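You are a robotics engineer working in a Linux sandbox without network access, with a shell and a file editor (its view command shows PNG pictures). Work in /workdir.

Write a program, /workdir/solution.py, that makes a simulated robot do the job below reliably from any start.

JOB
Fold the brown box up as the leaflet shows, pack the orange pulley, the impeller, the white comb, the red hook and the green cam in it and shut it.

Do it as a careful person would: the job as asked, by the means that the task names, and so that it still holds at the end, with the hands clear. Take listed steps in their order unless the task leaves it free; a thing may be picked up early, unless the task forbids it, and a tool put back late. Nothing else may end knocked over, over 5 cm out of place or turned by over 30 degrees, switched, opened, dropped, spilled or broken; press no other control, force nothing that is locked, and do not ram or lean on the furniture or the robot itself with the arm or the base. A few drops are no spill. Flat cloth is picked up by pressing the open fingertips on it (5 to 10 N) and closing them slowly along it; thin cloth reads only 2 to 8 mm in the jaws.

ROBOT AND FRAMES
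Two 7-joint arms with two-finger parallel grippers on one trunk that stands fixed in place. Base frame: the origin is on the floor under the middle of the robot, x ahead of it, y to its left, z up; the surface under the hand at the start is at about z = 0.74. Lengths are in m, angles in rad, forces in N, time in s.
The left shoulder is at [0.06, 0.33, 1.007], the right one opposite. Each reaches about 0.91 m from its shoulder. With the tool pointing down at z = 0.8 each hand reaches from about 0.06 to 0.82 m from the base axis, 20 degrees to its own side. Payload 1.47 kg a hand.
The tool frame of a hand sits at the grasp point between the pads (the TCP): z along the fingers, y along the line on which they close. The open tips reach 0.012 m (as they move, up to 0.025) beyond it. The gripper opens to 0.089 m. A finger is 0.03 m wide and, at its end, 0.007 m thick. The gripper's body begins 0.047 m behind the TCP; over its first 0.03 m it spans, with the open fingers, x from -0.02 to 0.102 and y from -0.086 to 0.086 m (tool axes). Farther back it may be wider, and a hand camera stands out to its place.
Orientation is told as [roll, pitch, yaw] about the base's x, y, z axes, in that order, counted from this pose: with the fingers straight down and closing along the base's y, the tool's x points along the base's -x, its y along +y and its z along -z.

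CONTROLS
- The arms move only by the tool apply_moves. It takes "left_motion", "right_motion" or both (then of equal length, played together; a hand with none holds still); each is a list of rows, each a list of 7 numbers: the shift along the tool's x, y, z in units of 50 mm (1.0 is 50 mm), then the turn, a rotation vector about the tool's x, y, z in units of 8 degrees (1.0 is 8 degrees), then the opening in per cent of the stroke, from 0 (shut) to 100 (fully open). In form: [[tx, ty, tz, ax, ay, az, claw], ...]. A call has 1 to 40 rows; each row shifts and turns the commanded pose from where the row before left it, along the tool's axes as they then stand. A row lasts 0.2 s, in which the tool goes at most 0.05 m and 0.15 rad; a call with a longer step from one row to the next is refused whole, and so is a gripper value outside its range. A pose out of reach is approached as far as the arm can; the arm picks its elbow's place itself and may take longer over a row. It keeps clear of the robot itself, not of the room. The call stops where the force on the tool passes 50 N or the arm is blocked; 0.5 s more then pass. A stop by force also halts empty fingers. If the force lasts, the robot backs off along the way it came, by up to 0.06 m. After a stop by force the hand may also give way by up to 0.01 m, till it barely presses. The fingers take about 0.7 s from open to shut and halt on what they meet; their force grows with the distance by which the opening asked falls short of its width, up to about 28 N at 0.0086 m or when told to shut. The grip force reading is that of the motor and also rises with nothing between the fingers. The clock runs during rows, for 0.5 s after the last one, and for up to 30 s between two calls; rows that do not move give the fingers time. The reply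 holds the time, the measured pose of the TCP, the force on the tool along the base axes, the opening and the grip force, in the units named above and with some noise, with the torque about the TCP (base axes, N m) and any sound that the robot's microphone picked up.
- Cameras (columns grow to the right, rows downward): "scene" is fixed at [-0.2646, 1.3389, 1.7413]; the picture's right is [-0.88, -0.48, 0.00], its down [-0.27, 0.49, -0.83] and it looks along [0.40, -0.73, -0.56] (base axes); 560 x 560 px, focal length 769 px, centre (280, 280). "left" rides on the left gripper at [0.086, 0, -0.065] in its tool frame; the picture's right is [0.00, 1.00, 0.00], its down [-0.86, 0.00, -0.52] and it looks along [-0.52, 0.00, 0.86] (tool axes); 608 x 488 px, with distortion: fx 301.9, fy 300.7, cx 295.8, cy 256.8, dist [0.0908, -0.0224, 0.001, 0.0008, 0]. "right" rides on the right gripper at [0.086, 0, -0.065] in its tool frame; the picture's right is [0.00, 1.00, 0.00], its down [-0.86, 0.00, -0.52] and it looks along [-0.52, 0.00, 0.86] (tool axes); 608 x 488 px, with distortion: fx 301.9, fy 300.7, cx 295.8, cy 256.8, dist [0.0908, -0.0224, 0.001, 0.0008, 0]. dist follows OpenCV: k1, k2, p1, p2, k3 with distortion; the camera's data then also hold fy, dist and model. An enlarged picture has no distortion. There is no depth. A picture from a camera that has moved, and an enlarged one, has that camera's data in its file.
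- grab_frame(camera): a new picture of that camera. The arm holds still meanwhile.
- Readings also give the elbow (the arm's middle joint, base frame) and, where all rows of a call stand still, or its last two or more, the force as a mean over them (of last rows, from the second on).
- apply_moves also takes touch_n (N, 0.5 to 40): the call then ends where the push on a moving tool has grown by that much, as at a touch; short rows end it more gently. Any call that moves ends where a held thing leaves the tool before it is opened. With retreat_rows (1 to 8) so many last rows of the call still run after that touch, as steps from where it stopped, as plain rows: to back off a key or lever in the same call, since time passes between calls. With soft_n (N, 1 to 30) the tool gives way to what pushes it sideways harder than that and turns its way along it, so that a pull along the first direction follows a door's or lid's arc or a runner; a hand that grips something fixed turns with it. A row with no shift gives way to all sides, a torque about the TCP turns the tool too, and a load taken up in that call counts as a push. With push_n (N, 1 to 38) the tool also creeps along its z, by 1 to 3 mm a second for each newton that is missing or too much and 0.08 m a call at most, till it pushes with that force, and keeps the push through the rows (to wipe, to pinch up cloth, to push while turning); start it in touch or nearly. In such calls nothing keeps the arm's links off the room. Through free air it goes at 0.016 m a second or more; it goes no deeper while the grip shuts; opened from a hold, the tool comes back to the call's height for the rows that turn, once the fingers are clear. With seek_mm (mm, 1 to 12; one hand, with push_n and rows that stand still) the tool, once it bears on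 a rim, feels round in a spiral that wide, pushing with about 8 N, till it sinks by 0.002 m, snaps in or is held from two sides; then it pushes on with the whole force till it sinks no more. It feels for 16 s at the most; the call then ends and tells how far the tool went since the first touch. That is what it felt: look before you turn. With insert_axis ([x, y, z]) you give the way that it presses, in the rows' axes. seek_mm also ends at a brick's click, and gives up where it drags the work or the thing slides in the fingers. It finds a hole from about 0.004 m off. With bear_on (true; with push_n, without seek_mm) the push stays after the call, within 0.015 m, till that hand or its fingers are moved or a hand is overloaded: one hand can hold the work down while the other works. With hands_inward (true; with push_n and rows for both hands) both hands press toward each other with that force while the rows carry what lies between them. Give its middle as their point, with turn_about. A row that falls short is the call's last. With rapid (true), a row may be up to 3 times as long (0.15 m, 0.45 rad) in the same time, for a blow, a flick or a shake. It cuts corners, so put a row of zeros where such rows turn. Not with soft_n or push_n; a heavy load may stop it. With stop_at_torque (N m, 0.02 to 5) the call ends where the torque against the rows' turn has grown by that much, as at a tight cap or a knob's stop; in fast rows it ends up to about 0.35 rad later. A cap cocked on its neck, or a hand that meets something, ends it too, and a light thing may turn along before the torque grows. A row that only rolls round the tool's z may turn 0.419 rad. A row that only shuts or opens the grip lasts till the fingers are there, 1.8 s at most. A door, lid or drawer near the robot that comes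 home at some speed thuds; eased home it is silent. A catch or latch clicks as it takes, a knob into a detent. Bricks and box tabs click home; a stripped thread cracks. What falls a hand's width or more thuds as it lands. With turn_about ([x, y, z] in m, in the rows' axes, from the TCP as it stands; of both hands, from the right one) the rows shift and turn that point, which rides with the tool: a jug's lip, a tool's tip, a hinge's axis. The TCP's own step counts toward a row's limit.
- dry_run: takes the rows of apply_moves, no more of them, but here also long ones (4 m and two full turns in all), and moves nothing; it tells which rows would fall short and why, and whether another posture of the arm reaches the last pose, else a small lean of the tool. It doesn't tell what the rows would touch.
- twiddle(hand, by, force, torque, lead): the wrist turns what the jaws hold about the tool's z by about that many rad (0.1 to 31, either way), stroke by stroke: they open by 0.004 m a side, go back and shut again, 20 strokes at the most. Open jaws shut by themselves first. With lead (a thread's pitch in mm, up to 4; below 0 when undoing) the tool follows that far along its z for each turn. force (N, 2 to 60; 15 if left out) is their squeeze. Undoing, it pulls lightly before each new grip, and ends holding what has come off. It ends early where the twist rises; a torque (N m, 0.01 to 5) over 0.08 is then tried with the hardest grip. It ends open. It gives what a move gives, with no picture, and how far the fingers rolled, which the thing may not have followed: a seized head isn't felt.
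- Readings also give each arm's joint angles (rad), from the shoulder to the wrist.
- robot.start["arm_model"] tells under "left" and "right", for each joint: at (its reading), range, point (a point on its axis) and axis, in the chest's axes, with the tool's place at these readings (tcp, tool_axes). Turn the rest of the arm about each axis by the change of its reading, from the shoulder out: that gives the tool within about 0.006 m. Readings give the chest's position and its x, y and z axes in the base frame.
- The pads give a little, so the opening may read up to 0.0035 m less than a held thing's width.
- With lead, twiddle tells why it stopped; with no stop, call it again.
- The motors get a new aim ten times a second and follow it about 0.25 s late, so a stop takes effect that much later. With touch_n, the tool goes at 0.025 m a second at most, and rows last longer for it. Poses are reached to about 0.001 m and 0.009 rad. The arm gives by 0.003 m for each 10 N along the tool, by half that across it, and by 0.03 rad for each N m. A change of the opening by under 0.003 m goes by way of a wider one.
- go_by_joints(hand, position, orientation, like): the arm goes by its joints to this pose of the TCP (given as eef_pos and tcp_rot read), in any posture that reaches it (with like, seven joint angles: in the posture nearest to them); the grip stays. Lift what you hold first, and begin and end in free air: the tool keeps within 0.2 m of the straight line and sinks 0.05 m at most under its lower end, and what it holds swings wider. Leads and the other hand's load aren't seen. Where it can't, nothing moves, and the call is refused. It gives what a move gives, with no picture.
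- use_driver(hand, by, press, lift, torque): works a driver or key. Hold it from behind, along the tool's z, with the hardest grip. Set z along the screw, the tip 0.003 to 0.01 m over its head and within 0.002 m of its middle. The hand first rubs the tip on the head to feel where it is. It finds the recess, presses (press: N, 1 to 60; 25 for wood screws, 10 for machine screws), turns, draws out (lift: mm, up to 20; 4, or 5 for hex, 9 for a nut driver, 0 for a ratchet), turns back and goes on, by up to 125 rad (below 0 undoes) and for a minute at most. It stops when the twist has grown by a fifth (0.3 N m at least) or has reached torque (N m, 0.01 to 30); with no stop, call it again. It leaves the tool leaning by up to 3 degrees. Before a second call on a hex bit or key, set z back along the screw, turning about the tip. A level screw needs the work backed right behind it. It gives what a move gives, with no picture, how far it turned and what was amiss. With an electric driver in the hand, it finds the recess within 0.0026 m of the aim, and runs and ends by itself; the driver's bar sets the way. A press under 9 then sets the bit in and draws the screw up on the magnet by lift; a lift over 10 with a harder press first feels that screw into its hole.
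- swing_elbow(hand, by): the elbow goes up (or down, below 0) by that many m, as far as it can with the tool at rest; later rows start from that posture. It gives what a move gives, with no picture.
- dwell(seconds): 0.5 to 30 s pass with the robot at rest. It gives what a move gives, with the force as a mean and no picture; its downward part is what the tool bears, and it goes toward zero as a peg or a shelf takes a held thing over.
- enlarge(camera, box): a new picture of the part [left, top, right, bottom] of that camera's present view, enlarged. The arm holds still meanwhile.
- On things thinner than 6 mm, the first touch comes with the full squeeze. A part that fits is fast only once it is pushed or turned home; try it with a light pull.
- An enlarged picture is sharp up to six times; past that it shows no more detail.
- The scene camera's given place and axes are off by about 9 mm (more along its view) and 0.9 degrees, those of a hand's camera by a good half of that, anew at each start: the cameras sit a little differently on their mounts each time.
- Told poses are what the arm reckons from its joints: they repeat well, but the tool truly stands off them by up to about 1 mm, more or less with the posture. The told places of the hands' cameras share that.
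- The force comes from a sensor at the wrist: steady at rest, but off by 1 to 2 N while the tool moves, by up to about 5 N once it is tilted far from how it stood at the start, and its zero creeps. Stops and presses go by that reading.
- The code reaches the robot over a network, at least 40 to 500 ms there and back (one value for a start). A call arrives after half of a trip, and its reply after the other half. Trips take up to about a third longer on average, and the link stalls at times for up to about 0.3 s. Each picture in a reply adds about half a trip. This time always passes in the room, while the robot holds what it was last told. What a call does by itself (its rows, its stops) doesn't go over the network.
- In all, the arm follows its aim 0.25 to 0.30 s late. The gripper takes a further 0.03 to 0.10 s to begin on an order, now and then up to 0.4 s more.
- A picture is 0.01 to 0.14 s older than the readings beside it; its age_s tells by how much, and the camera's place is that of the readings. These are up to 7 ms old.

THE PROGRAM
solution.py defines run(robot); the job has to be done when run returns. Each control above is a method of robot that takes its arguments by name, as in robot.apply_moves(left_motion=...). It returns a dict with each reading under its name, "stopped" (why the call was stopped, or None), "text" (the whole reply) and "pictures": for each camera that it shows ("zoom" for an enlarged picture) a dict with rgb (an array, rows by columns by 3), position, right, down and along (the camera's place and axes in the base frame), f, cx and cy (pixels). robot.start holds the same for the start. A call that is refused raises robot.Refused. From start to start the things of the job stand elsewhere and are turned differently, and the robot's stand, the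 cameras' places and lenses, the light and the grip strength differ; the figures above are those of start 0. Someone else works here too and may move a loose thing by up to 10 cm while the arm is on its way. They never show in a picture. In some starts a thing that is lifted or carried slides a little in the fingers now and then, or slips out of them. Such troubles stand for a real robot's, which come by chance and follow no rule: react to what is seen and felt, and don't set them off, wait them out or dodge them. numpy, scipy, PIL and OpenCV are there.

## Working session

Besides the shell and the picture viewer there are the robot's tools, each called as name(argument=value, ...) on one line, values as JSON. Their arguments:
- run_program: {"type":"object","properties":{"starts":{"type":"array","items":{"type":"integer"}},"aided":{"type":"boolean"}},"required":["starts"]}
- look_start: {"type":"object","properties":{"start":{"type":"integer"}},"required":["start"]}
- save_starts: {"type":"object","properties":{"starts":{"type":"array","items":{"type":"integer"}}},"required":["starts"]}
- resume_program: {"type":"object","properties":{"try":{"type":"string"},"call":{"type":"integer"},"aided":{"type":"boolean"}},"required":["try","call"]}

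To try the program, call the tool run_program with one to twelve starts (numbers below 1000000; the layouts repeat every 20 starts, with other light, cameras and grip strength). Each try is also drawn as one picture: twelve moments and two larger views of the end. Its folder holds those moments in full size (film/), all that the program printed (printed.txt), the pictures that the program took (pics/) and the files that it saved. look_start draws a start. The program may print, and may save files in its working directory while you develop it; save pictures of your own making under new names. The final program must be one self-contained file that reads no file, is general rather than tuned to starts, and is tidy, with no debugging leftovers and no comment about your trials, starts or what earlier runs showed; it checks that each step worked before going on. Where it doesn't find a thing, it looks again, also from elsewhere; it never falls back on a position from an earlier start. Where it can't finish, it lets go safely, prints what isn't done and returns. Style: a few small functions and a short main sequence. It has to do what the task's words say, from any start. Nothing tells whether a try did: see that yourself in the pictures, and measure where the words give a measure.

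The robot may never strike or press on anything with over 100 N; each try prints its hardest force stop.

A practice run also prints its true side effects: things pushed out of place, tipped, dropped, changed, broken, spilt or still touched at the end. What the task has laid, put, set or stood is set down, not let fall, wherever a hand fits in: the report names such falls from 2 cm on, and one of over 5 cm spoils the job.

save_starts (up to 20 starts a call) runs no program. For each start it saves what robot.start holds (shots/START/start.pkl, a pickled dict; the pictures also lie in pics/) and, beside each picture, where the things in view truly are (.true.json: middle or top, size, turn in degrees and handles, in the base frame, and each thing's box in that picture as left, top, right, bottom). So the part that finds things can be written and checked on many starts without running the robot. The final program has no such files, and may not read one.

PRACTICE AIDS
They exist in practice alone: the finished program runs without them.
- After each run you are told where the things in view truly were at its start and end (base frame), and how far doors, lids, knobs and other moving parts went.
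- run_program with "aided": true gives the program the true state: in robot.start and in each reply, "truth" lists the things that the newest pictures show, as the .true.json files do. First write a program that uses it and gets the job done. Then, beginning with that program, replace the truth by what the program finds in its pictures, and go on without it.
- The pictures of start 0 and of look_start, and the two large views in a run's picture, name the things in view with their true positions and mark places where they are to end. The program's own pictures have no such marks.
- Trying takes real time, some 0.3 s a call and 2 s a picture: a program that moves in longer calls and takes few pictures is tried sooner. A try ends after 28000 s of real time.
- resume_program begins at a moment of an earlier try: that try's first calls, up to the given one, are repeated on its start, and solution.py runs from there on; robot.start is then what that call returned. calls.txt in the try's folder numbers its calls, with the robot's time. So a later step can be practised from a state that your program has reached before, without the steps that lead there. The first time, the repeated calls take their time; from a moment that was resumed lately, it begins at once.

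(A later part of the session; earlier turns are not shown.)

```bash
cd /workdir && sed -n 1,420p solution.py
```

```text
"""Folds the mailer box in the leaflet's order, packs the five parts in it and shuts it.

Lengths are in mm and angles in degrees. The box's frame lies on the table under the middle of the base panel,
with v toward the lid, u across it (away from the robot) and z up.
"""
import re
from collections import namedtuple
from contextlib import suppress

import cv2
import numpy as np
from scipy.ndimage import map_coordinates
from scipy.optimize import least_squares
from scipy.spatial.transform import Rotation

DOWN = np.diag([-1.0, 1.0, -1.0])
STROKE = 88.9
HANDS = ("left", "right")
SHOULDER = {"left": (60, 330, 1007), "right": (60, -330, 1007)}
JOINT_GIVE = np.array([0.6, 1.1, 1.6, 0.7, 0, 0.65, 0])
U, V, Z = np.eye(3)
Stop = namedtuple("Stop", "tcp axes width pace")


def vec(*a):
    return np.array(a, float)


def turn(axis, degrees):
    return Rotation.from_euler(axis, degrees, degrees=True).as_matrix()


def polar(degrees):
    return np.cos(np.radians(degrees)), np.sin(np.radians(degrees))


def grip(yaw=0, lean_u=0, lean_v=0):
    """Tool axes: fingers down, turned by yaw, the wrist then leant toward +u and +v."""
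    return turn("x", -lean_v) @ turn("y", lean_u) @ turn("z", yaw) @ DOWN


def finger_reach(width):
    """How far the finger tips stand beyond the TCP at this opening."""
    return np.sqrt(55 ** 2 - (width / 2 - 9) ** 2) - 30.04


class Snag(Exception):
    """A step didn't go as it should."""


class Arms:
    """Both hands, moved by way points that are given in mm in the frame of the box."""

    def __init__(self, robot):
        self.robot, self.reply, self.model = robot, robot.start, robot.start["arm_model"]
        self.origin, self.frame = vec(0, 0, 740), np.eye(3)
        self.carrying, self.clicks = False, 0
        self.aim, self.zero = {}, {h: np.zeros(3) for h in HANDS}
        for hand in HANDS:
            self.aim[hand] = Stop(*self.pose(hand), self.width(hand), 0)

    def set_frame(self, x, y, yaw):
        self.origin[:2], self.frame = (x, y), turn("z", yaw)

    def to_base(self, point):
        return self.origin + np.asarray(point, float) @ self.frame.T

    def to_box(self, point):
        return (np.asarray(point, float) - self.origin) @ self.frame

    def pose(self, hand):
        axes = Rotation.from_euler("xyz", self.reply[hand + "_tcp_rot"]).as_matrix() @ DOWN
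        return 1000 * np.array(self.reply[hand + "_eef_pos"]), axes

    def width(self, hand):
        return 1000 * self.reply[hand + "_width"]

    def tip(self, hand, offset=(0, 0, 0)):
        tcp, axes = self.pose(hand)
        return self.to_box(tcp + axes @ (vec(0, 0, finger_reach(self.width(hand))) + offset))

    def force(self, hand):
        reading = self.reply.get(hand + "_mean force", self.reply[hand + "_wrist_force"])
        return (np.array(reading) - self.zero[hand]) @ self.frame

    def settle(self, hand):
        """With the hand in free air: take its pose as its aim and its force reading as zero."""
        self.zero[hand] = self.zero[hand] + self.frame @ self.force(hand)
        self.aim[hand] = self.aim[hand]._replace(tcp=self.pose(hand)[0])

    def resync(self, hand):
        self.aim[hand] = Stop(*self.pose(hand), self.aim[hand].width, 0)

    def at(self, point, axes, width=0, pace=40, offset=(0, 0, 0)):
        """Way point that puts the middle of the tips, or a point offset from it, at this point."""
        axes = self.frame @ axes
        return Stop(self.to_base(point) - axes @ (vec(0, 0, finger_reach(width)) + offset), axes, width, pace)

    def easy(self, hand, point, axes):
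        """The tool axes, leant as far as needed to keep the wrist well within the arm's reach."""
        arm = np.asarray(point) - 271 * axes[:, 2] - self.to_box(SHOULDER[hand])
        span = np.linalg.norm(arm)
        tilt = (np.clip(span, 300, 670) - span) / 271
        return Rotation.from_rotvec(tilt * np.cross(Z, arm) / span).as_matrix() @ axes

    def by(self, hand, shift=(0, 0, 0), width=None, pace=40):
        """Way point at this shift from the hand's present aim."""
        aim = self.aim[hand]
        return Stop(aim.tcp + self.frame @ shift, aim.axes, aim.width if width is None else width, pace)

    def touch(self, hand, stop, newtons):
        """Moves a hand toward a way point and tells whether it met something on the way."""
        try:
            self.move(options={"touch_n": newtons}, **{hand: [stop]})
        except Snag:
            if "as was asked" in (self.reply["stopped"] or ""):
                return True
            raise
        return False

    def move(self, hold=0, options=None, **ways):
        """Runs the hands' way points together. Card that slides off the fingers is no reason to stop."""
        steps = self.interpolate(ways, hold)
        while any(steps.values()):
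            rows = {hand + "_motion": [row(a, b) for a, b in zip([self.aim[hand]] + stops, stops[:40])]
                    for hand, stops in steps.items()}
            self.reply = self.robot.apply_moves(**rows, **(options or {}))
            self.clicks += self.reply["text"].count("click")
            stopped = self.reply["stopped"] or ""
            if "left the tool" in stopped and not self.carrying:
                steps = self.take_up(steps, int(re.search(r"row (\d+)", stopped + " row 40").group(1)))
                continue
            self.aim.update({hand: stops[:40][-1] for hand, stops in steps.items()})
            if stopped or "out of reach" in self.reply["text"]:
                for hand in HANDS if stopped else ways:
                    self.resync(hand)
                raise Snag("a move was cut short")
            steps = {hand: stops[40:] for hand, stops in steps.items()}

    def take_up(self, steps, number):
        """The steps that are left after a stop in this row, for both hands, as a stop slackens both."""
        left = {hand: stops[min(number, len(stops)) - 1:] for hand, stops in steps.items()}
        count = len(next(iter(left.values())))
        ways = {hand: [stop._replace(pace=50) for stop in left.get(hand, [self.aim[hand]] * count)] for hand in HANDS}
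        for hand in HANDS:
            self.resync(hand)
            ways[hand].insert(0, ways[hand][0]._replace(pace=4))
        return self.interpolate(ways, 0)

    def interpolate(self, ways, hold):
        steps = {hand: [self.aim[hand]] for hand in ways}
        for stops in zip(*ways.values()):
            legs = [(steps[h][-1], s, Rotation.from_matrix(steps[h][-1].axes.T @ s.axes).as_rotvec())
                    for h, s in zip(ways, stops)]
            count = max(rows_needed(*leg) for leg in legs)
            for hand, (a, b, spin) in zip(ways, legs):
                steps[hand] += [Stop(a.tcp + t * (b.tcp - a.tcp), a.axes @ Rotation.from_rotvec(t * spin).as_matrix(),
                                     a.width + t * (b.width - a.width), 0) for t in np.arange(1, count + 1) / count]
        return {hand: stops[1:] + stops[-1:] * hold for hand, stops in steps.items()}

    def give(self, hand, force):
        """How far the arm, as it now stands, yields when the work pushes on the tool with this force."""
        model = self.model[hand]
        rotation, shift, joints = np.eye(3), np.zeros(3), []
        bends = np.array(self.reply[hand + "_joint angles"]) - model["at"]
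        for point, axis, bend in zip(np.array(model["point"]), np.array(model["axis"]), bends):
            joints.append((rotation @ point + shift, rotation @ axis))
            spin = Rotation.from_rotvec(axis * bend).as_matrix()
            rotation, shift = rotation @ spin, shift + rotation @ (point - spin @ point)
        tcp = rotation @ model["tcp"] + shift
        levers = np.array([np.cross(axis, tcp - point) for point, axis in joints]) @ self.frame
        return 0.2 * force + (JOINT_GIVE * (levers @ force)) @ levers

    def bear(self, hand, force):
        """Shifts the aim of a hand that is in touch until the work pushes back with this force."""
        for _ in range(2):
            miss = self.force(hand) - force
            if np.linalg.norm(miss) < 4:
                break
            self.move(1, **{hand: [self.by(hand, self.give(hand, miss), pace=4)]})

    def fly(self, hand, stop):
        """Takes a hand through free air to a way point, with the elbow upright and the wrist unwound."""
        side, arm, ahead = 1 if hand == "left" else -1, stop.tcp - SHOULDER[hand], -stop.axes[:, 0]
        bearing, yaw = np.degrees(np.arctan2([arm[1], ahead[1]], [arm[0], ahead[0]]))
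        like = np.radians([-side * bearing, 15, 0, 110, 0, 90, side * (yaw - bearing) % 360 - 180])
        self.reply = self.robot.go_by_joints(hand=hand, position=(stop.tcp / 1000).tolist(), like=like.tolist(),
                                             orientation=Rotation.from_matrix(stop.axes @ DOWN).as_euler("xyz").tolist())
        self.resync(hand)
        if self.reply["stopped"]:
            raise Snag("a move was cut short")

    def rise(self, hand, height, width=None):
        return self.by(hand, max(0, height - self.tip(hand)[2]) * Z, width)


def rows_needed(a, b, spin):
    return int(np.ceil(max(np.linalg.norm(b.tcp - a.tcp) / b.pace, np.linalg.norm(spin) / 0.14, 1) - 1e-6))


def row(a, b):
    spin = Rotation.from_matrix(a.axes.T @ b.axes).as_rotvec(degrees=True)
    return [*(a.axes.T @ (b.tcp - a.tcp) / 50).tolist(), *(spin / 8).tolist(), float(np.clip(100 * b.width / STROKE, 0, 100))]


TABLE = 740
CAMERA = (86, 0, -89)
PLAN_CORNER = vec(120, -450)
PLAN = np.dstack([*np.mgrid[:740, :1100] + PLAN_CORNER[:, None, None], np.full((740, 1100), TABLE)])
Part = namedtuple("Part", "hue strength light levels width length berth")
PARTS = {
    "red hook": Part((0, 9), (0.25, 1), 0.25, (2, 16), 50, 31, (-52, -17)),
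    "white comb": Part((0, 181), (-1, 0.17), 1.3, (16,), 22, 54, (-40, 35)),
    "orange pulley": Part((18, 7), (0.46, 1), 1.0, (16,), 42, 42, (47, -21)),
    "green cam": Part((130, 25), (0.16, 1), 0.25, (2, 16), 32, 45, (36, 31)),
    "impeller": Part((222, 18), (0.25, 1), 0.25, (2, 16), 47, 47, (-4, -18))}
Panel = namedtuple("Panel", "parent out hinge outline")


def both_halves(*half):
    return [*half, *[(-u, v) for u, v in half[::-1]]]


def blank():
    """The flat box as a tree of panels, each with the way out over its crease and the crease's distance."""
    panels = {
        "base": Panel(None, -V, -81.5, both_halves((86.5, -81.5), (86.5, 81.5))),
        "front": Panel("base", -V, 81.5, both_halves((86.5, -81.5), (86.5, -134.5))),
        "rim": Panel("front", -V, 134.5, both_halves((84, -134.5), (84, -141.3))),
        "inner": Panel("rim", -V, 141.3, both_halves((83.5, -141.3), (81.3, -191.5))),
        "back": Panel("base", V, 81.5, both_halves((86.5, 81.5), (86.5, 134.5))),
        "lid": Panel("back", V, 134.5, both_halves((82, 134.5), (82, 288))),
        "flap": Panel("lid", V, 288, both_halves((77, 288), (65, 332)))}
    ear = [(89.5, 78.5), (137.5, 78.5), (137.5, 117.5), (127.5, 137.5), (89.5, 137.5)]
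    wing = [(82, 140.5), (90, 142.5), (101, 149.5), (110, 160.5), (120, 177), (126.5, 191.5), (126.5, 264), (82, 281)]
    for s in (-1, 1):
        side = [(86.5 * s, -78.5), (139.5 * s, -78.5), (139.5 * s, 78.5), (86.5 * s, 78.5)]
        panels["side", s] = Panel("base", s * U, 86.5, side)
        panels["wing", s] = Panel("lid", s * U, 82, vec(*wing) * (s, 1))
        panels["tab", s] = Panel("inner", -V, 0, [(32 * s, -191), (66 * s, -191), (66 * s, -194.3), (32 * s, -194.3)])
        for e in (-1, 1):
            panels["ear", s, e] = Panel(("side", s), e * V, 78.5, vec(*ear) * (s, e))
    return panels


PANELS = blank()


def slabs(folds):
    """The corners of each panel in the frame of the box, with the creases bent by these angles."""
    places, corners = {None: (np.eye(3), np.zeros(3))}, []
    for name, (parent, out, hinge, outline) in PANELS.items():
        bend = Rotation.from_rotvec(np.cross(out, Z) * folds.get(name, 0), degrees=True).as_matrix()
        pivot, (rotation, shift) = hinge * out + 1.5 * Z, places[parent]
        rotation, shift = places[name] = rotation @ bend, shift + rotation @ (pivot - bend @ pivot)
        corners.append(vec(*[(u, v, z) for z in (0, 3) for u, v in outline]) @ rotation.T + shift)
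    return corners


def placed(points, pose):
    return points @ turn("z", pose[2]).T + (pose[0], pose[1], TABLE)


class View:
    """A picture of a hand's camera, freed of distortion. The mount is the camera's offset from its told place."""

    def __init__(self, shot, mount):
        self.lens = np.array([[shot["f"], 0, shot["cx"]], [0, shot["fy"], shot["cy"]], [0, 0, 1]])
        self.rgb = cv2.undistort(shot["rgb"], self.lens, np.array(shot["dist"])).astype(np.float32)
        self.position, self.mount = 1000 * np.array(shot["position"]), mount
        self.axes = np.array([shot["right"], shot["down"], shot["along"]])
        smooth = cv2.GaussianBlur(self.rgb, (0, 0), 0.8) + 4
        self.warmth = np.log(smooth[..., 0] / smooth[..., 2])
        self.light = smooth.max(axis=2)
        self.clear = cv2.erode(np.float32(self.light > 55), np.ones((5, 5)))

    def project(self, points):
        spin = Rotation.from_rotvec(self.mount[3:], degrees=True).as_matrix()
        rays = ((points - self.position) @ self.axes.T + self.mount[:3]) @ (self.lens @ spin).T
        return rays[..., :2] / np.maximum(rays[..., 2:], 20)

    def plan(self, image, height=0):
        """The image as a map of the level plane at this height over the table, 1 mm to a pixel."""
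        return cv2.remap(image, np.float32(self.project(PLAN + height * Z)), None, cv2.INTER_LINEAR)

    def silhouette(self, corners):
        mask = np.zeros(self.light.shape, np.float32)
        for slab in corners:
            cv2.fillConvexPoly(mask, cv2.convexHull(np.int32(16 * self.project(slab))), 1, shift=4)
        return mask

    def outline(self, corners):
        """Spots along the box's outline, each as two corners and a share of the way, and the outward normals."""
        spots, first, flat = [], 0, self.project(np.vstack(corners))
        for slab in corners:
            ring = first + cv2.convexHull(np.float32(flat[first:first + len(slab)]), returnPoints=False)[:, 0]
            for a, b in zip(ring, np.roll(ring, -1)):
                length = min(np.linalg.norm(flat[b] - flat[a]), 600)
                spots += [(a, b, step / length) for step in np.arange(3, length - 3, 5)]
            first += len(slab)
        spots = np.array(spots)
        along = flat[spots[:, 1].astype(int)] - flat[spots[:, 0].astype(int)]
        normals = along[:, ::-1] * (1, -1) / np.linalg.norm(along, axis=1, keepdims=True)
        beyond = self.project(points_at(spots, corners))[:, None] + vec(2, 4, 6)[:, None] * normals[:, None]
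        free = sample(self.silhouette(corners), beyond).max(axis=1) < 0.5
        return spots[free], normals[free]

    def edges(self, pixels, normals, reach):
        """Along each normal, how far out the card ends (nan if it doesn't), and whether that spot is in view."""
        steps = np.arange(-reach - 2, reach + 2.1, 0.5)
        lines = pixels[:, None] + steps[:, None] * normals[:, None]
        warmth = sample(self.warmth, lines)
        drop = warmth[:, :-8] - warmth[:, 8:]
        best = (drop - 0.01 * abs(steps[4:-4])).argmax(axis=1)[:, None]
        slope = np.maximum(-np.gradient(warmth, axis=1), 0) ** 2 * (abs(np.arange(len(steps)) - 4 - best) <= 4)
        offsets = (slope * steps).sum(axis=1) / (slope.sum(axis=1) + 1e-9) - 0.35
        seen = sample(self.clear, lines[:, ::4]).min(axis=1) > 0.5
        return np.where(seen & (drop.max(axis=1) > 0.2), offsets, np.nan), seen


def sample(image, pixels):
    return map_coordinates(image, [pixels[..., 1], pixels[..., 0]], order=1)


def points_at(spots, corners):
    corners, share = np.vstack(corners), spots[:, 2:]
    return (1 - share) * corners[spots[:, 0].astype(int)] + share * corners[spots[:, 1].astype(int)]


def search(views, folds, pose, span):
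    """The pose within span (mm, mm, degrees) of this one at which most of the outline parts card from table."""
    shifts = np.stack(np.meshgrid(*[np.arange(-s, s + 1, 8) for s in span[:2]], [0]), -1).reshape(-1, 1, 3)
    best = []
    for yaw in pose[2] + np.arange(-span[2], span[2] + 1, 3):
        corners, score = [placed(slab, (*pose[:2], yaw)) for slab in slabs(folds)], 0
        for view in views:
            spots, normals = (a[::2] for a in view.outline(corners))
            pixels = view.project(points_at(spots, corners) + shifts)
            inside, outside = pixels - 6 * normals, pixels + 6 * normals
            drop = np.clip(sample(view.warmth, inside) - sample(view.warmth, outside), -0.4, 0.4)
            score = score + (drop * sample(view.clear, inside) * sample(view.clear, outside)).sum(axis=1)
        best.append((score.max(), *(pose[:2] + shifts[score.argmax(), 0, :2]), yaw))
    return vec(*max(best)[1:])


def fit(views, folds, pose, loose=(), mounts=()):
    """Fits the pose, the loose creases and the given mounts to the card's edges. Also tells the share that fits."""
    start = np.concatenate([pose, [folds.get(name, 0) for name in loose], *mounts])
    spread = np.concatenate([(8, 8, 3), [3] * len(loose), *[(3, 3, 3, 0.3, 0.3, 0.3)] * len(mounts)])
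    folds, values = dict(folds), start

    def shape(values):
        folds.update(zip(loose, values[3:]))
        for mount, offset in zip(mounts, values[3 + len(loose):].reshape(-1, 6)):
            mount[:] = offset
        return [placed(slab, values) for slab in slabs(folds)]

    def misses(values):
        corners = shape(values)
        gaps = [((view.project(points_at(spots, corners)) - goals) * normals).sum(axis=1)
                for view, spots, normals, goals in matches]
        return np.concatenate([*gaps, 0.3 * (values - start) / spread])

    for reach in (12, 8, 4, 2):
        corners, matches, in_view = shape(values), [], 0
        for view in views:
            spots, normals = view.outline(corners)
            pixels = view.project(points_at(spots, corners))
            offsets, seen = view.edges(pixels, normals, reach)
            found, in_view = np.isfinite(offsets), in_view + seen.sum()
            matches.append((view, spots[found], normals[found], (pixels + offsets[:, None] * normals)[found]))
        values = least_squares(misses, values, bounds=(start - 6 * spread, start + 6 * spread), x_scale=spread,
                               loss="cauchy", f_scale=reach / 4, max_nfev=8).x
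    gaps = misses(values)[:-len(values)]
    return values[:3], folds, (abs(gaps) < 3).sum() / max(in_view, 40)


def bare(view, corners):
    """The map of where the view is hidden by neither the fingers nor the box."""
    return view.plan(view.clear * (1 - cv2.dilate(view.silhouette(corners), np.ones((7, 7))))) > 0.9


def table_edges(left_view, right_view, corners):
    """The x of the table's near edge and the y of its left edge."""
    def colours(view):
        colour = np.log(view.plan(cv2.GaussianBlur(view.rgb, (0, 0), 1.5)) + 4)
        return np.where(bare(view, corners)[..., None], colour - 0.7 * colour.mean(axis=2, keepdims=True), np.nan)

    def first_step(strip, least):
        steps = np.ma.masked_invalid(strip[8:] - strip[:-8])
        size = np.linalg.norm(np.ma.median(steps, axis=1).filled(0), axis=1) * (steps.count(axis=1)[:, 0] > least)
        if size.max() < 0.03:
            raise Snag("the table's edge isn't seen")
        first = np.argmax(size > 0.03)
        return 4 + first + np.average(np.arange(14), weights=np.append(size, [0] * 14)[first:first + 14] ** 2)

    near = 420 - first_step(colours(right_view)[300::-1, 50:600:2], 110)
    row = int(near - PLAN_CORNER[0])
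    return near, 330 + first_step(colours(left_view)[row + 10:row + 330:2, 780:].transpose(1, 0, 2), 40)


def hues(view, table):
    """Hue, strength and lightness of the picture, measured against the grey of the table."""
    grey = np.median(view.plan(view.rgb)[table], axis=0)
    return cv2.split(cv2.cvtColor(cv2.GaussianBlur(view.rgb, (0, 0), 0.7) / grey, cv2.COLOR_RGB2HSV))


def footprint(view, colours, part, floor=0):
    """The map of where the part's colour shows at each of its levels: its top, and its foot if its flanks show."""
    hue, strength, light = colours
    mask = (abs((hue - part.hue[0] + 180) % 360 - 180) < part.hue[1]) & (light > part.light)
    mask = np.float32(mask & (strength > part.strength[0]) & (strength <= part.strength[1]))
    return np.all([view.plan(mask, floor + level) > 0.4 for level in part.levels], axis=0)


def find_part(blobs, clutter, part):
    """All blobs that have the part's size and lie free, each as (misfit, x, y, direction of its width)."""
    blobs = cv2.morphologyEx(np.uint8(blobs), cv2.MORPH_CLOSE, np.ones((5, 5)))
    angles, found = np.arange(180), []
    across = np.array(polar(angles))
```

```bash
cd /workdir && sed -n 420,720p solution.py
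```

```text
    across = np.array(polar(angles))
    for contour in cv2.findContours(blobs, cv2.RETR_EXTERNAL, cv2.CHAIN_APPROX_NONE)[0]:
        spans = (contour[:, 0, ::-1] + PLAN_CORNER) @ across
        size, middle = np.ptp(spans, axis=0) + 1, (spans.max(axis=0) + spans.min(axis=0)) / 2
        misfit = np.hypot(size - part.width, np.roll(size, -90) - part.length)
        best = (misfit + 0.5 * size).argmin()
        centre = np.linalg.solve(across[:, [best, best - 90]].T, middle[[best, best - 90]])
        if misfit[best] < 10:
            ring = centre + np.vstack([radius * side * across.T for radius in (40, 46) for side in (-1, 1)])
            crowded = sample(clutter, (ring - PLAN_CORNER)[:, ::-1]).mean()
            found.append((misfit[best] + 20 * crowded, *centre, best))
    return sorted(spot for spot in found if spot[0] < 14)


def scan(view, folds, pose, name):
    """The angle of a crease at which the box's silhouette best covers the card in the picture."""
    def cover(angle):
        return view.silhouette([placed(slab, pose) for slab in slabs({**folds, name: angle})])

    card = view.warmth > np.median(view.warmth[cover(folds[name]) * view.clear > 0]) - 0.2
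    return min(range(-15, 116, 5), key=lambda a: (abs(cover(a) - card) * view.clear).sum() + 2 * abs(a - folds[name]))


class Box:
    """What the pictures have shown: the box's pose and creases, the table's edges and where the parts lie."""

    def __init__(self, arms):
        self.arms, self.pose, self.folds, self.table, self.parts, self.packed = arms, None, {}, None, {}, []
        self.mounts = {hand: np.zeros(6) for hand in HANDS}

    def view(self, hand):
        return View(self.arms.robot.grab_frame(camera=hand)["pictures"][hand], self.mounts[hand])

    def corners(self):
        return [placed(slab, self.pose) for slab in slabs(self.folds)]

    def believe(self, pose, folds, share):
        """Takes a fit for true if most of the outline bears it out."""
        if share > 0.85:
            self.pose, self.folds = pose, folds
            self.arms.set_frame(*pose)
        return share > 0.85

    def track(self, view, expected):
        """Finds the box near where it was, else farther off, and measures the creases that should have moved."""
        guesses = [{**self.folds, **expected}] + [{**dict.fromkeys(expected, 0), **self.folds}] * bool(expected)
        for span in ((0, 0, 0), (32, 32, 9), (136, 136, 36)):
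            for folds in map(dict, guesses):
                pose = fit([view], folds, search([view], folds, self.pose, span))[0]
                for name in expected:
                    folds[name] = scan(view, folds, pose, name)
                if self.believe(*fit([view], folds, pose, list(expected))):
                    return True
        return False

    def holds(self, spot):
        return bool(np.all(abs(spot - self.pose[:2]) < 80))

    def table_map(self):
        near, left = self.table
        return (PLAN[..., 0] > near) & (PLAN[..., 0] < near + 460) & (PLAN[..., 1] < left)

    def note_parts(self, view):
        """Notes where the parts in this view lie and gives their names."""
        table, corners, seen = self.table_map(), self.corners(), []
        _, strength, light = colours = hues(view, table & bare(view, corners))
        clutter = 1 - view.plan(np.maximum((abs(light - 0.97) < 0.22) & (strength < 0.12), view.silhouette(corners)))
        for name, part in PARTS.items():
            for spot in find_part(footprint(view, colours, part) & table, clutter, part)[:1]:
                if name not in self.parts or spot[0] < self.parts[name][0] + 3:
                    self.parts[name] = vec(*spot)
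                    seen.append(name)
        return seen

    def note_contents(self, view):
        """Notes which parts lie in the tray, clear of where the lid's wings and flap will come."""
        colours, self.packed = hues(view, self.table_map() & bare(view, self.corners())), []
        for name, part in PARTS.items():
            u, v, _ = self.arms.to_box(PLAN[footprint(view, colours, part, 3)]).T
            inside, clear = (abs(u) < 85) & (abs(v) < 80), (abs(u) < 78) & (abs(v - 4) < 72)
            if clear.sum() > max(120, 0.95 * inside.sum()):
                self.packed.append(name)
        self.note_parts(view)


def park(arms, left=90, right=None, middle=0):
    """Takes the hands up and apart to either side of this v, and turns them to these yaws."""
    arms.move(**{hand: [arms.rise(hand, 200, 0)] for hand in HANDS})
    for hand, yaw, v in zip(HANDS, (left, right), (250, -200)):
        axes = arms.frame.T @ arms.aim[hand].axes if yaw is None else grip(yaw)
        arms.fly(hand, arms.at((0, middle + v, 220), axes))


def let_go(arms):
    """Sets down what a hand still carries, loosens the fingers and lifts both hands off the work."""
    for hand in HANDS:
        with suppress(Snag):
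            if arms.carrying and arms.width(hand) > 12:
                arms.touch(hand, arms.by(hand, -arms.tip(hand)[2] * Z, pace=5), 5)
    arms.carrying = False
    for hand, aside in zip(HANDS, (60, -60)):
        width = min(arms.width(hand) + 10, 88) * (arms.width(hand) > 3)
        way = [((0, 0, 2), 1), ((0, 0, 90), 10), ((0, aside, 120), 20)]
        with suppress(Snag):
            arms.move(**{hand: [arms.by(hand, shift, width, pace) for shift, pace in way]})


def look(arms, box, expected=None, middle=0, yaw=90, lean=18, camera=(0, 0, 320)):
    """Looks at the box, measures where it is and the creases that should have moved, and gives the view."""
    park(arms, yaw, middle=middle)
    for shift in ((0, 0, 0), (30, 40, 80), (-30, -40, 80)):
        arms.move(left=[arms.at(middle * V + camera + shift, grip(yaw, 0, lean), offset=CAMERA)])
        view = box.view("left")
        if box.track(view, expected or {}):
            return view
    raise Snag("the box isn't seen as it should be")


def survey(arms, box):
    """Views the blank with each camera from two sides, which also tells how the cameras sit on the hands."""
    def view_from(hand, x, y, z, axes):
        arms.fly(hand, arms.at(arms.to_box((x, y, TABLE + z + height)), arms.frame.T @ axes))
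        return box.view(hand)

    for height in (0, 40, -30):
        arms.move(**{hand: [arms.rise(hand, 260, 0)] for hand in HANDS})
        views = [view_from("right", 400, -170, 300, grip(0, 15)), view_from("left", 400, 190, 300, grip(0, 15)),
                 view_from("left", 440, 200, 250, grip(180, -10)), view_from("left", 400, 450, 280, grip(90)),
                 view_from("right", 400, 0, 300, grip(0, 15, -10)), view_from("right", 440, 50, 250, grip(180, -10, -10))]
        pose = search([views[1], views[4]], {}, vec(440, 120, 0), (176, 176, 51))
        if box.believe(*fit(views, {}, pose, mounts=list(box.mounts.values()))):
            box.table = table_edges(views[1], views[0], box.corners())
            for view in views:
                box.note_parts(view)
            return


def surveyed(arms, box):
    return box.table is not None


def work_spot(box, ys, liked, zones):
    """A pose for the box with table all round its sides and no part in these zones (u, v, half sizes)."""
    def worth(y):
        gaps = [np.linalg.norm(np.maximum(abs(spot[1:3] - (x + u, y + v)) - half, 0))
                for spot in box.parts.values() for u, v, *half in zones]
        return min(gaps + [32]) - 0.02 * abs(y - liked)

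    x = max(box.table[0] + 163, 375)
    return vec(x, max(ys, key=worth), 0)


def bring(arms, box, goal, drag):
    for _ in range(5):
        if np.all(abs(box.pose - goal) < (8, 12, 4.5)):
            return
        attempt(arms, lambda: drag(arms, box, goal))
        box.pose = goal
        look(arms, box)
    raise Snag("the box doesn't slide into place")


def drag_blank(arms, box, goal):
    """Drags the blank under a finger of each hand: slowly and firmly, or the fingers would slip on it."""
    spots = {"left": (215 * V, grip(180, 0, 10)), "right": (-165 * V, grip(180, 0, -10))}
    park(arms, 180, 180)
    ways, holds = {hand: [] for hand in HANDS}, {}
    for hand, (spot, axes) in spots.items():
        hold_down(arms, hand, spot, arms.easy(hand, spot, axes), newtons=22)
        holds[hand] = arms.to_box(arms.aim[hand].tcp), arms.frame.T @ arms.aim[hand].axes
    for pose in np.linspace(box.pose, goal + 0.08 * (goal - box.pose), 5)[1:]:
        arms.set_frame(*pose)
        for hand, (tcp, axes) in holds.items():
            ways[hand].append(Stop(arms.to_base(tcp), arms.frame @ axes, 0, 1.6))
    arms.move(**ways)
    arms.move(**{hand: [arms.by(hand, 25 * Z, pace=6)] for hand in HANDS})


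def drag_tray(arms, box, goal):
    wall, axes = vec(0, -78, 30), grip(180)
    park(arms, right=180)
    arms.move(right=[arms.at(wall + 60 * Z, axes, 40), arms.at(wall, axes, 40, 15), arms.at(wall, axes)])
    arms.set_frame(*goal)
    arms.move(right=[arms.at(wall, axes, 0, 15), arms.at(wall, axes, 40), arms.at(wall + 70 * Z, axes, 40)])


def square_blank(arms, box):
    zones = [(0, -97, 87, 97), (0, 0, 140, 138), (0, -212, 35, 20), (0, 0, 178, 20)]
    bring(arms, box, work_spot(box, range(170, 241, 5), 180, zones), drag_blank)


def hold_down(arms, hand, point, axes, width=0, brace=(0, 0, 0), newtons=25):
    force = newtons * Z + brace
    arms.move(**{hand: [arms.at(point + 85 * Z, axes, width), arms.at(point + 14 * Z, axes, width, 15)]})
    arms.settle(hand)
    card = point + 3 * Z
    arms.move(1, **{hand: [arms.at(card, axes, width, 4), arms.at(card - 0.8 * arms.give(hand, force), axes, width, 4)]})
    arms.bear(hand, force)


def let_up(arms, hand):
    tip, axes, width = arms.tip(hand), arms.frame.T @ arms.aim[hand].axes, arms.aim[hand].width
    width += 8 * (width > 0)
    arms.move(**{hand: [arms.by(hand, 4 * Z, width), arms.at(tip + 3 * Z, axes, width, 5),
                        arms.at(tip + 90 * Z, axes, width)]})


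def press_edge(arms, hand, hinge, out, length, axes, newtons, width=0):
    """Sets a hand's lower finger on the table and presses it against a panel's edge. Gives a maker of way points."""
    nose, slack = (-15 * np.sign(axes[:, 0] @ out), -(width / 2 + 4) * np.sign(round(axes[2, 1], 3)), 0), 0

    def at(distance, z, pace=40, load=0, lift=0, axes=axes):
        point = hinge + (distance + slack) * out + z * Z - arms.give(hand, load * out + lift * Z)
        return arms.at(point, axes, width, pace, nose)

    arms.move(**{hand: [at(length + 7, 85), at(length + 7, 6, 15)]})
    arms.settle(hand)
    arms.move(1, **{hand: [at(length + 7, -0.7, 3), at(length, -0.7, 3), at(length, -0.7, 2.5, newtons)]})
    if arms.force(hand) @ out > 2:
        arms.bear(hand, newtons * out + 2 * Z)
        slack = np.clip((arms.tip(hand, nose) - hinge) @ out - length, -5, 5)
    return at


def fold_panel(arms, hand, hinge, out, length, axes, angle):
    """Raises a flat panel a little by its edge, gets under it and holds it bent far over, as card springs back."""
    at, lever = press_edge(arms, hand, hinge, out, length, axes, 13), 0.8 * length
    way = [at(length * c, length * s, 4, 13) for c, s in map(polar, (8, 16, 24, 32))]
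    way += [at(length + 8, length * 0.53, 8), at(length + 8, 1, 15), at(length, 1, 5, 10)]
    way += [at(length * c, length * s - 10, 6, 10) for c, s in map(polar, range(20, 56, 7))]
    way += [at(lever * c + 1.5 * s, lever * s - 1.5 * c, 10, 6) for c, s in map(polar, np.linspace(70, angle - 20, 5))]
    c, s = polar(angle)
    arms.move(22, **{hand: way + [at(lever * c, lever * s + 3, 4, 10 * s, -10 * c)]})
    arms.move(**{hand: [at(-15, 50, 15), at(10, 90, 20)]})


def fold_edgewise(arms, s, middle, half_width, length, axes, angle):
    """Folds the panel on the near (-1) or far (1) edge of the base or the lid, which the other hand holds down."""
    hand, holder = HANDS[::s]
    park(arms, 180, 0, 0.9 * middle)
    hold_down(arms, holder, middle * V - 45 * s * U, grip(90 - 90 * s, 0, -25 * s), brace=-4 * s * U)
    fold_panel(arms, hand, middle * V + half_width * s * U, s * U, length, turn("z", 90 + 90 * s) @ axes, angle)
    let_up(arms, holder)


def fold_side(arms, box, s):
    square_blank(arms, box)
    fold_edgewise(arms, s, 0, 86.5, 53, grip(0, 0, -15), 147)


def side_stands(arms, box, s):
    look(arms, box, {("side", s): 85, ("ear", s, -1): -12, ("ear", s, 1): -12})
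    return box.folds["side", s] > 72


def sweep_ear(arms, hand, s, e, axes):
    """Sweeps an ear round with one finger and pinches it against its side to crease it."""
    def at(du, dv, z=20, width=0, pace=15):
        point, finger = vec(s * (86.5 + du), e * (78.5 + dv), z), (0, -np.sign(s * axes[0, 1]) * (width / 2 + 4), 0)
        return arms.at(point, arms.easy(hand, point + s * width / 2 * U, axes), width, pace, finger)

    arms.move(12, **{hand: [at(48, 35, 90, pace=40), at(48, 35), at(48, 35), at(18, 58), at(0, 61), at(-23, 55),
                            at(-40, 38), at(-42, 34, 20, 76, 1.2), at(-46, 15, 20, 76), at(-42, -10, 20, 76),
                            at(-24, -25, 20, 26, 3)]})
    arms.move(**{hand: [at(-76, -25, 20, 84, 8), at(-66, -25, 20, 84, 6), at(-66, -25, 90, 84, 30)]})


def fold_ears(arms, box, e):
    """Folds in the two ears at the front (-1) or the back (1)."""
    hand, holder = HANDS[::e]
    park(arms, 270, 90)
    hold_down(arms, holder, (-70 if e > 0 else 45) * V, grip(180 - 90 * e, 0, -10 * e), 50)
    for s in (-1, 1):
        if box.folds["ear", s, e] < 50:
            sweep_ear(arms, hand, s, e, grip(180 + 90 * e, 0, 8 * e))
    let_up(arms, holder)


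def ears_in(arms, box, e):
    look(arms, box, {name: 85 for s in (-1, 1) for name in (("side", s), ("ear", s, e))})
    return min(box.folds["ear", s, e] for s in (-1, 1)) > 50


def raise_front(arms):
    """One finger lifts the inner wall's edge by friction, so that the other gets below it and pushes the wall up."""
    at, below = press_edge(arms, "right", vec(-25, -81.5, 0), -V, 110, grip(86, -1), 11, 44), grip(94, 18)
    arms.move(right=[at(109.5, 9, 3, 11, axes=grip(86, 8)), at(108.5, 18, 3, 10, axes=grip(86, 18))])
    arc = [(111, 18, 9), (106, 36, 5), (99, 50, 3), (91, 61, 3), (81, 72, 3), (66, 84, 3), (50, 94, 3), (33, 101, 3),
           (15, 104, 3), (-3, 102, 3)]
    arms.move(10, right=[at(distance, z, 6, load, axes=below) for distance, z, load in arc])
    arms.move(right=[at(40, 102, 15, axes=below), at(115, 85, 20)])


def roll_front(arms):
    """One finger backs the front wall while the other rolls the inner wall over the ears and down."""
    def jaws(outer, inner, pace=6):
        a, b = (vec(0, -81.5 - distance, z) for distance, z in (outer, inner))
        lean = np.degrees(np.arctan2(b[2] - a[2], b[1] - a[1]))
        return arms.at((a + b) / 2, grip(180, 0, -lean), np.linalg.norm(b - a), pace)

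    arms.move(right=[jaws((138, 45), (103, 80), 20), jaws((123, 37), (88, 72), 10)])
```

```bash
cd /workdir && sed -n 720,995p solution.py
```

```text
    arms.move(right=[jaws((138, 45), (103, 80), 20), jaws((123, 37), (88, 72), 10)])
    arms.settle("right")
    arms.move(right=[jaws((88, 43), (53, 78)), jaws((53, 53), (18, 88)), jaws((25, 56), (-10, 91))])
    for outer, inner in [((13, 49), (-24, 84)), ((7, 40), (-27, 68)), ((5, 35), (-24, 57)), ((4, 30), (-21, 50)),
                         ((3, 27), (-21, 40)), ((2.5, 20), (-26, 28)), ((2.5, 12), (-33, 12)), ((3, 9), (-24, 6)),
                         ((2, 8), (-16, 7)), ((1.5, 8), (-9, 8))]:
        arms.move(1, right=[jaws(outer, inner)])
        if arms.force("right")[2] > 32:
            raise Snag("the inner wall jams")
    arms.move(2, right=[arms.at((0, -78, 9), grip(180), 0, 4)])
    arms.move(right=[arms.at((0, -78, z), grip(180), 30, pace) for z, pace in ((12, 4), (16, 4), (75, 40))])


def fold_front(arms, box):
    """Raises and rolls the front wall, then presses on its top till the tabs click into their slots."""
    rolled = box.folds.get("front", 0) > 84
    park(arms, 270, 180 if rolled else 90)
    hold_down(arms, "left", 45 * V, grip(270, 0, 10), 50)
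    if not rolled:
        arms.clicks = 0
        raise_front(arms)
        roll_front(arms)
    for u in (0, -45, 45):
        if arms.clicks < 2:
            arms.move(right=[arms.at((u, -74, 80), grip(180), 0, 8)])
            arms.touch("right", arms.at((u, -74, 48), grip(180), 0, 3), 18)
            arms.move(right=[arms.at((u, -74, 80), grip(180))])
    let_up(arms, "left")


def front_locked(arms, box):
    walls = {name: 89 for s in (-1, 1) for name in (("side", s), ("ear", s, -1))}
    look(arms, box, {"front": 90, "rim": 82, "inner": 98, **walls})
    if box.folds["front"] > 84:
        box.folds.update(rim=82, inner=98)
        return arms.clicks >= 2
    return False


def fold_back(arms, box):
    """Draws the lid onto the table, then creases the back wall by pinning it and tipping the tray up."""
    if box.folds.get("base", 0) < 5:
        last = int(min(130, box.table[1] - 360))
        zones = [(0, 0, 90, 85), (0, -102, 20, 20), (0, 227, 165, 20)]
        bring(arms, box, work_spot(box, range(last, min(last, 20) - 1, -5), 50, zones), drag_tray)
    park(arms, 180, 90)
    hold_down(arms, "left", vec(-8, 108, 0), grip(180, 0, 35), brace=4 * V)
    at = press_edge(arms, "right", 81.5 * V, -V, 164.5, grip(90), 9)

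    def arc(angles, load, radius=164.5):
        return [at(radius * c - 6 * s, radius * s + 6 * c, 10, load * c, load * s) for c, s in map(polar, angles)]

    arms.move(15, right=arc(range(0, 91, 9), 9))
    arms.move(right=arc((80, 70, 60), 6) + arc([50], 0, 170) + arc([45], 0, 200))
    let_up(arms, "left")


def back_creased(arms, box):
    look(arms, box, {"base": 38, "back": 38}, 120)
    return box.folds["back"] > 25


def fold_wing(arms, box, s):
    fold_edgewise(arms, s, 227, 82, 44.5, turn("z", 35) @ grip(0, 0, -20), 155)


def wing_stands(arms, box, s):
    look(arms, box, {("wing", s): 95}, 200)
    return box.folds["wing", s] > 84


def fold_flap(arms, box):
    """Folds the flap only part way, so that its spring will hold it against the front wall."""
    park(arms, 270, 0, 200)
    hold_down(arms, "right", 190 * V, grip(0, 0, -25), brace=-4 * V)
    fold_panel(arms, "left", 288 * V, V, 44, grip(270), 103)
    let_up(arms, "right")


def flap_stands(arms, box):
    look(arms, box, {"flap": 62}, 230)
    return box.folds["flap"] > 48


def lower_tray(arms, box):
    park(arms, 180, 90, 150)
    arc = [vec(0, 81.5 - 160 * c + 56 * s, 1.5 + 160 * s + 56 * c) for c, s in map(polar, range(60, -1, -10))]
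    arms.move(right=[arms.at(point, grip(90), 0, 15) for point in arc])


def tray_level(arms, box):
    look(arms, box, {"base": 0, "back": box.folds["back"]}, 40)
    return box.folds["base"] < 6


def span(hand, point):
    return np.linalg.norm(point[:2] - SHOULDER[hand][:2])


def grip_room(box, name, yaw, tray):
    """The least gap that the fingers and the camera keep to other parts and to the box, if that lies at tray."""
    spot, ahead, across = box.parts[name][1:3], vec(*polar(yaw)), vec(*polar(yaw + 90))
    fingers = vec(*[spot + a * ahead + side * (PARTS[name].width / 2 + out) * across
                    for out in (12, 23, 34) for side in (-1, 1) for a in (-16, 16)])
    u, v = (fingers - tray).T
    camera = spot - 102 * ahead - tray
    gaps = [*abs(np.maximum(abs(u) - 86.5, -78 - v)) - 4, max(abs(camera[0]) - 115, 70 - camera[1])]
    gaps += [np.linalg.norm(fingers[:4] - other[1:3], axis=1).min() - 22 for key, other in box.parts.items() if key != name]
    return min(gaps)


def plan_grip(arms, box, name):
    """The hand, the place of its tips, its axes, and how far the tray should first slide to make room."""
    part, spot = PARTS[name], box.parts[name][1:3]
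    hand = "left" if span("right", spot) > max(675, span("left", spot)) else "right"
    liked = np.degrees(np.arctan2(*(spot - SHOULDER[hand][:2])[::-1])) + (-35 if hand == "right" else 35)
    yaws = range(0, 360, 10) if part.width == part.length else box.parts[name][3] + vec(90, 270)
    slides = [slide for slide in range(-120, 151, 30) if not slide or not box.holds(spot)
              and 0 < box.pose[1] + slide < 220 and span(hand, box.pose + (40, 30 + slide, 0)) < 700]

    def worth(plan):
        room = grip_room(box, name, plan[0], box.pose[:2] + (0, plan[1]))
        return min(room, 5) + 0.1 * min(room, 20) + 2 * polar(plan[0] - liked)[0] - 0.3 * abs(plan[1]) ** 0.5

    yaw, slide = max(((yaw, slide) for yaw in yaws for slide in slides), key=worth)
    point = arms.to_box((*spot, TABLE + 3 * box.holds(spot)))
    axes = arms.easy(hand, point, arms.frame.T @ grip(yaw))
    return hand, point + (3 + 15 * abs(axes[2, 0]) + part.width / 2 * abs(axes[2, 1])) * Z, axes, slide


def seek_part(arms, box, name):
    """Looks over the table from one place after another till the part is seen."""
    park(arms)
    for x, y, yaw in ((420, -170, -10), (560, -120, -10), (350, -200, -90), (520, 0, -10), (480, -200, -180)):
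        arms.fly("right", arms.at(arms.to_box((x, y, TABLE + 270)), arms.frame.T @ grip(yaw)))
        if name in box.note_parts(box.view("right")):
            return
    if name not in box.note_parts(look(arms, box, middle=100, camera=(0, 0, 420))):
        raise Snag(f"the {name} isn't found")


def hover(arms, box, name):
    """Brings a hand over the part, till the part is seen to lie where it was thought to. Gives the grip."""
    for _ in range(6):
        if name not in box.parts:
            seek_part(arms, box, name)
        hand, point, axes, slide = plan_grip(arms, box, name)
        if slide:
            bring(arms, box, vec(box.pose[0], box.pose[1] + slide, 0), drag_tray)
            continue
        park(arms, 0 if hand == "left" else 90, middle=-60 if hand == "left" else 50)
        arms.move(**{hand: [arms.by(hand, width=88)]})
        arms.fly(hand, arms.at(point + 120 * Z, axes, 88))
        thought = box.parts.pop(name)
        if name in box.note_parts(box.view(hand)) and np.linalg.norm(box.parts[name][1:3] - thought[1:3]) < 10:
            plan = plan_grip(arms, box, name)
            if plan[0] == hand and not plan[3]:
                return plan[:3]
    raise Snag(f"the {name} can't be got at")


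def pick(arms, box, name):
    hand, point, axes = hover(arms, box, name)
    width = PARTS[name].width
    arms.fly(hand, arms.at(point + 120 * Z, axes, 88))
    arms.move(**{hand: [arms.at(point + 60 * Z, axes, width + 18), arms.at(point + 25 * Z, axes, width + 18, 12)]})
    if arms.touch(hand, arms.at(point, axes, width + 18, 5), 6) and arms.tip(hand)[2] > point[2] + 5:
        raise Snag(f"the fingers don't get round the {name}")
    arms.move(2, **{hand: [arms.at(point, axes, width)._replace(width=0)]})
    arms.carrying = True
    if not 12 < arms.width(hand) < width + 12:
        raise Snag(f"the {name} isn't gripped")
    arms.move(**{hand: [arms.by(hand, 120 * Z, pace=20)]})
    return hand


def set_down(arms, hand, name):
    berth, width = vec(*PARTS[name].berth, 0), arms.width(hand)
    axes = arms.easy(hand, berth, grip(0 if arms.aim[hand].axes[0, 0] < 0 else 180))

    def at(z, pace):
        return arms.at(berth + z * Z, axes, width, pace)._replace(width=0)

    arms.fly(hand, at(125, 0))
    arms.move(**{hand: [at(70, 20), at(30, 8)]})
    arms.touch(hand, at(1, 5), 5)
    if arms.tip(hand)[2] > 24 or arms.width(hand) < 12:
        raise Snag(f"the {name} doesn't get down into the box")
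    arms.carrying = False
    arms.move(1, **{hand: [arms.by(hand, width=arms.width(hand) + 9)]})
    arms.move(**{hand: [arms.by(hand, 25 * Z, pace=10), arms.by(hand, 100 * Z)]})


def pack(arms, box):
    for name in PARTS:
        if name not in box.packed:
            attempt(arms, lambda: set_down(arms, pick(arms, box, name), name))
            all_packed(arms, box)


def all_packed(arms, box):
    box.note_contents(look(arms, box, {"back": box.folds["back"]}, 20))
    return len(box.packed) == len(PARTS)


def shut_lid(arms, box):
    """The left hand spans back wall and lid and rolls them shut. The right backs the box and tucks the flap in."""
    def spanning(distance, z, lean, pace=10):
        return arms.at((0, 81.5 + distance, z), grip(180, 0, lean), 60, pace, (0, -30, 0))

    def face(v, z, lean=0, pace=10):
        return arms.at((0, v, z), grip(90, 0, lean), 0, pace, (-15, 0, 0))

    park(arms, 180, 90, 60)
    arms.move(left=[spanning(250, 150, 45, 40), spanning(250, 38, 72, 20)],
              right=[face(-110, 110, -25, 40), face(-100, 40, -25, 15)])
    arms.move(left=[spanning(60, 35, 72, 20), spanning(36, 35, 72), spanning(18, 42, 72), spanning(-1, 45, 72)],
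              right=[face(-83, 40, -25)] * 4)
    arms.move(left=[spanning(-1, 45, 29, 6)])
    arms.move(right=[face(-115, 45, -25), face(-115, 60), face(-72, 60, 0, 4)])
    arms.move(left=[spanning(-1, 45, 15, 3)])
    arms.move(right=[face(-112, 62), face(-112, 42, -20), face(-83, 42, -20, 6)])
    arms.move(10, left=[spanning(-1, 45, 6, 3), spanning(-1, 45, -4, 2)])
    arms.move(left=[arms.by("left", (0, 5, 6), 68, 3), arms.by("left", (0, 30, 120), 68, 8)])
    arms.move(right=[face(-105, 45, -20), face(-105, 150, -20)])


def lid_shut(arms, box):
    look(arms, box, {"back": 90, "lid": 92, "flap": 88}, yaw=270, lean=25, camera=(0, 250, 270))
    return box.folds["back"] + box.folds["lid"] > 176


STEPS = [
    ("find the flat box", survey, surveyed),
    ("fold up the near side", fold_side, side_stands, -1),
    ("fold up the far side", fold_side, side_stands, 1),
    ("fold in the back ears", fold_ears, ears_in, 1),
    ("fold in the front ears", fold_ears, ears_in, -1),
    ("fold and lock the front wall", fold_front, front_locked),
    ("fold the back wall", fold_back, back_creased),
    ("fold the near wing", fold_wing, wing_stands, -1),
    ("fold the far wing", fold_wing, wing_stands, 1),
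    ("fold the lid's flap", fold_flap, flap_stands),
    ("set the tray level", lower_tray, tray_level),
    ("pack the five parts", pack, all_packed),
    ("shut the lid", shut_lid, lid_shut)]


def attempt(arms, action):
    """Runs an action and gives its result. If it hits a snag, says so and lets go."""
    try:
        return action()
    except (Snag, arms.robot.Refused) as trouble:
        print("Snag:", trouble)
        let_go(arms)


def achieve(arms, box, action, check, *args):
    for _ in range(6):
        attempt(arms, lambda: action(arms, box, *args))
        if check(arms, box, *args):
            return True
    return False


def run(robot):
    arms = Arms(robot)
    box = Box(arms)
    for number, (_, *step) in enumerate(STEPS):
        if not attempt(arms, lambda: achieve(arms, box, *step)):
            print("Not done:", "; ".join(job for job, *_ in STEPS[number:]))
            return
    print("The box is folded, packed and shut.")
```

```bash
cd /workdir && cat runs/075_start108/printed.txt; ls runs/075_start108; grep -n -i "left the tool\|stopped\|thud" runs/075_start108/calls.txt | cut -c1-260 | tail -30
```

```text
Snag: a move was cut short
The box is folded, packed and shut.
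calls.txt
film
film.png
pics
printed.txt
solution.py
```

```bash
cd /workdir && wc -l runs/075_start108/calls.txt; tail -130 runs/075_start108/calls.txt | cut -c1-200; ls runs/075_start108/pics | tail -40
```

```text
374 runs/075_start108/calls.txt
245 649.6 s apply_moves
246 651.5 s go_by_joints
247 651.7 s grab_frame
248 653.2 s go_by_joints
249 655.0 s apply_moves
250 656.7 s apply_moves
251 658.1 s apply_moves
252 660.0 s apply_moves
253 662.0 s go_by_joints
254 664.4 s apply_moves
255 666.5 s apply_moves
256 667.9 s apply_moves
257 669.8 s apply_moves
258 671.1 s apply_moves
259 672.1 s go_by_joints
260 673.8 s go_by_joints
261 675.7 s apply_moves
262 675.9 s grab_frame
263 678.2 s apply_moves
264 679.7 s go_by_joints
265 680.9 s go_by_joints
266 682.4 s apply_moves
267 684.0 s go_by_joints
268 684.1 s grab_frame
269 685.9 s go_by_joints
270 687.6 s apply_moves
271 689.4 s apply_moves
272 691.3 s apply_moves
273 693.2 s apply_moves
274 694.9 s go_by_joints
275 697.2 s apply_moves
276 699.3 s apply_moves
277 700.7 s apply_moves
278 702.4 s apply_moves
279 703.8 s apply_moves
280 704.8 s go_by_joints
281 706.9 s go_by_joints
282 708.6 s apply_moves
283 708.8 s grab_frame
284 711.0 s apply_moves
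285 712.4 s go_by_joints
286 713.6 s go_by_joints
287 715.1 s apply_moves
288 716.7 s go_by_joints
289 716.9 s grab_frame
290 724.5 s go_by_joints
291 726.2 s apply_moves
292 728.0 s apply_moves
293 729.4 s apply_moves
294 731.3 s apply_moves
295 737.8 s go_by_joints
296 740.1 s apply_moves
297 742.1 s apply_moves
298 743.9 s apply_moves
299 745.6 s apply_moves
300 747.1 s apply_moves
301 748.1 s go_by_joints
302 750.6 s go_by_joints
303 752.4 s apply_moves
304 752.5 s grab_frame
305 754.8 s apply_moves
306 756.1 s go_by_joints
307 758.3 s go_by_joints
308 759.9 s apply_moves
309 761.7 s go_by_joints
310 761.9 s grab_frame
311 763.4 s go_by_joints
312 765.1 s apply_moves
313 766.9 s apply_moves
314 768.8 s apply_moves
315 770.7 s apply_moves
316 773.1 s go_by_joints
317 776.3 s apply_moves
318 778.5 s apply_moves
319 779.9 s apply_moves
320 781.6 s apply_moves
321 783.0 s apply_moves
322 784.0 s go_by_joints
323 786.0 s go_by_joints
324 787.9 s apply_moves
325 788.1 s grab_frame
326 790.3 s apply_moves
327 791.9 s go_by_joints
328 793.0 s go_by_joints
329 794.8 s apply_moves
330 795.0 s grab_frame
331 797.1 s apply_moves
332 798.5 s go_by_joints
333 799.6 s go_by_joints
334 801.2 s apply_moves
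335 803.1 s go_by_joints
336 803.4 s grab_frame
337 805.0 s go_by_joints
338 806.8 s apply_moves
339 808.5 s apply_moves
340 810.4 s apply_moves
341 812.3 s apply_moves
342 814.7 s go_by_joints
343 817.9 s apply_moves
344 820.1 s apply_moves
345 821.4 s apply_moves
346 823.2 s apply_moves
347 824.5 s apply_moves
348 825.5 s go_by_joints
349 827.5 s go_by_joints
350 829.3 s apply_moves
351 829.5 s grab_frame
352 831.6 s apply_moves
353 833.0 s go_by_joints
354 834.2 s go_by_joints
355 836.0 s apply_moves
356 836.2 s grab_frame
357 838.4 s apply_moves
358 840.8 s go_by_joints
359 847.0 s go_by_joints
360 850.2 s apply_moves
361 854.4 s apply_moves
362 856.3 s apply_moves
363 860.8 s apply_moves
364 862.1 s apply_moves
365 863.5 s apply_moves
366 867.2 s apply_moves
367 871.2 s apply_moves
368 875.5 s apply_moves
369 879.0 s apply_moves
370 880.2 s apply_moves
371 882.4 s go_by_joints
372 883.9 s go_by_joints
373 885.5 s apply_moves
374 885.6 s grab_frame
199_left.json
199_left.png
218_left.json
218_left.png
237_left.json
237_left.png
256_left.json
256_left.png
265_left.json
265_left.png
272_right.json
272_right.png
284_left.json
284_left.png
291_right.json
291_right.png
306_left.json
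306_left.png
313_right.json
313_right.png
328_left.json
328_left.png
335_right.json
335_right.png
350_left.json
350_left.png
357_right.json
357_right.png
372_left.json
372_left.png
378_left.json
378_left.png
384_right.json
384_right.png
399_left.json
399_left.png
404_left.json
404_left.png
424_left.json
424_left.png
```

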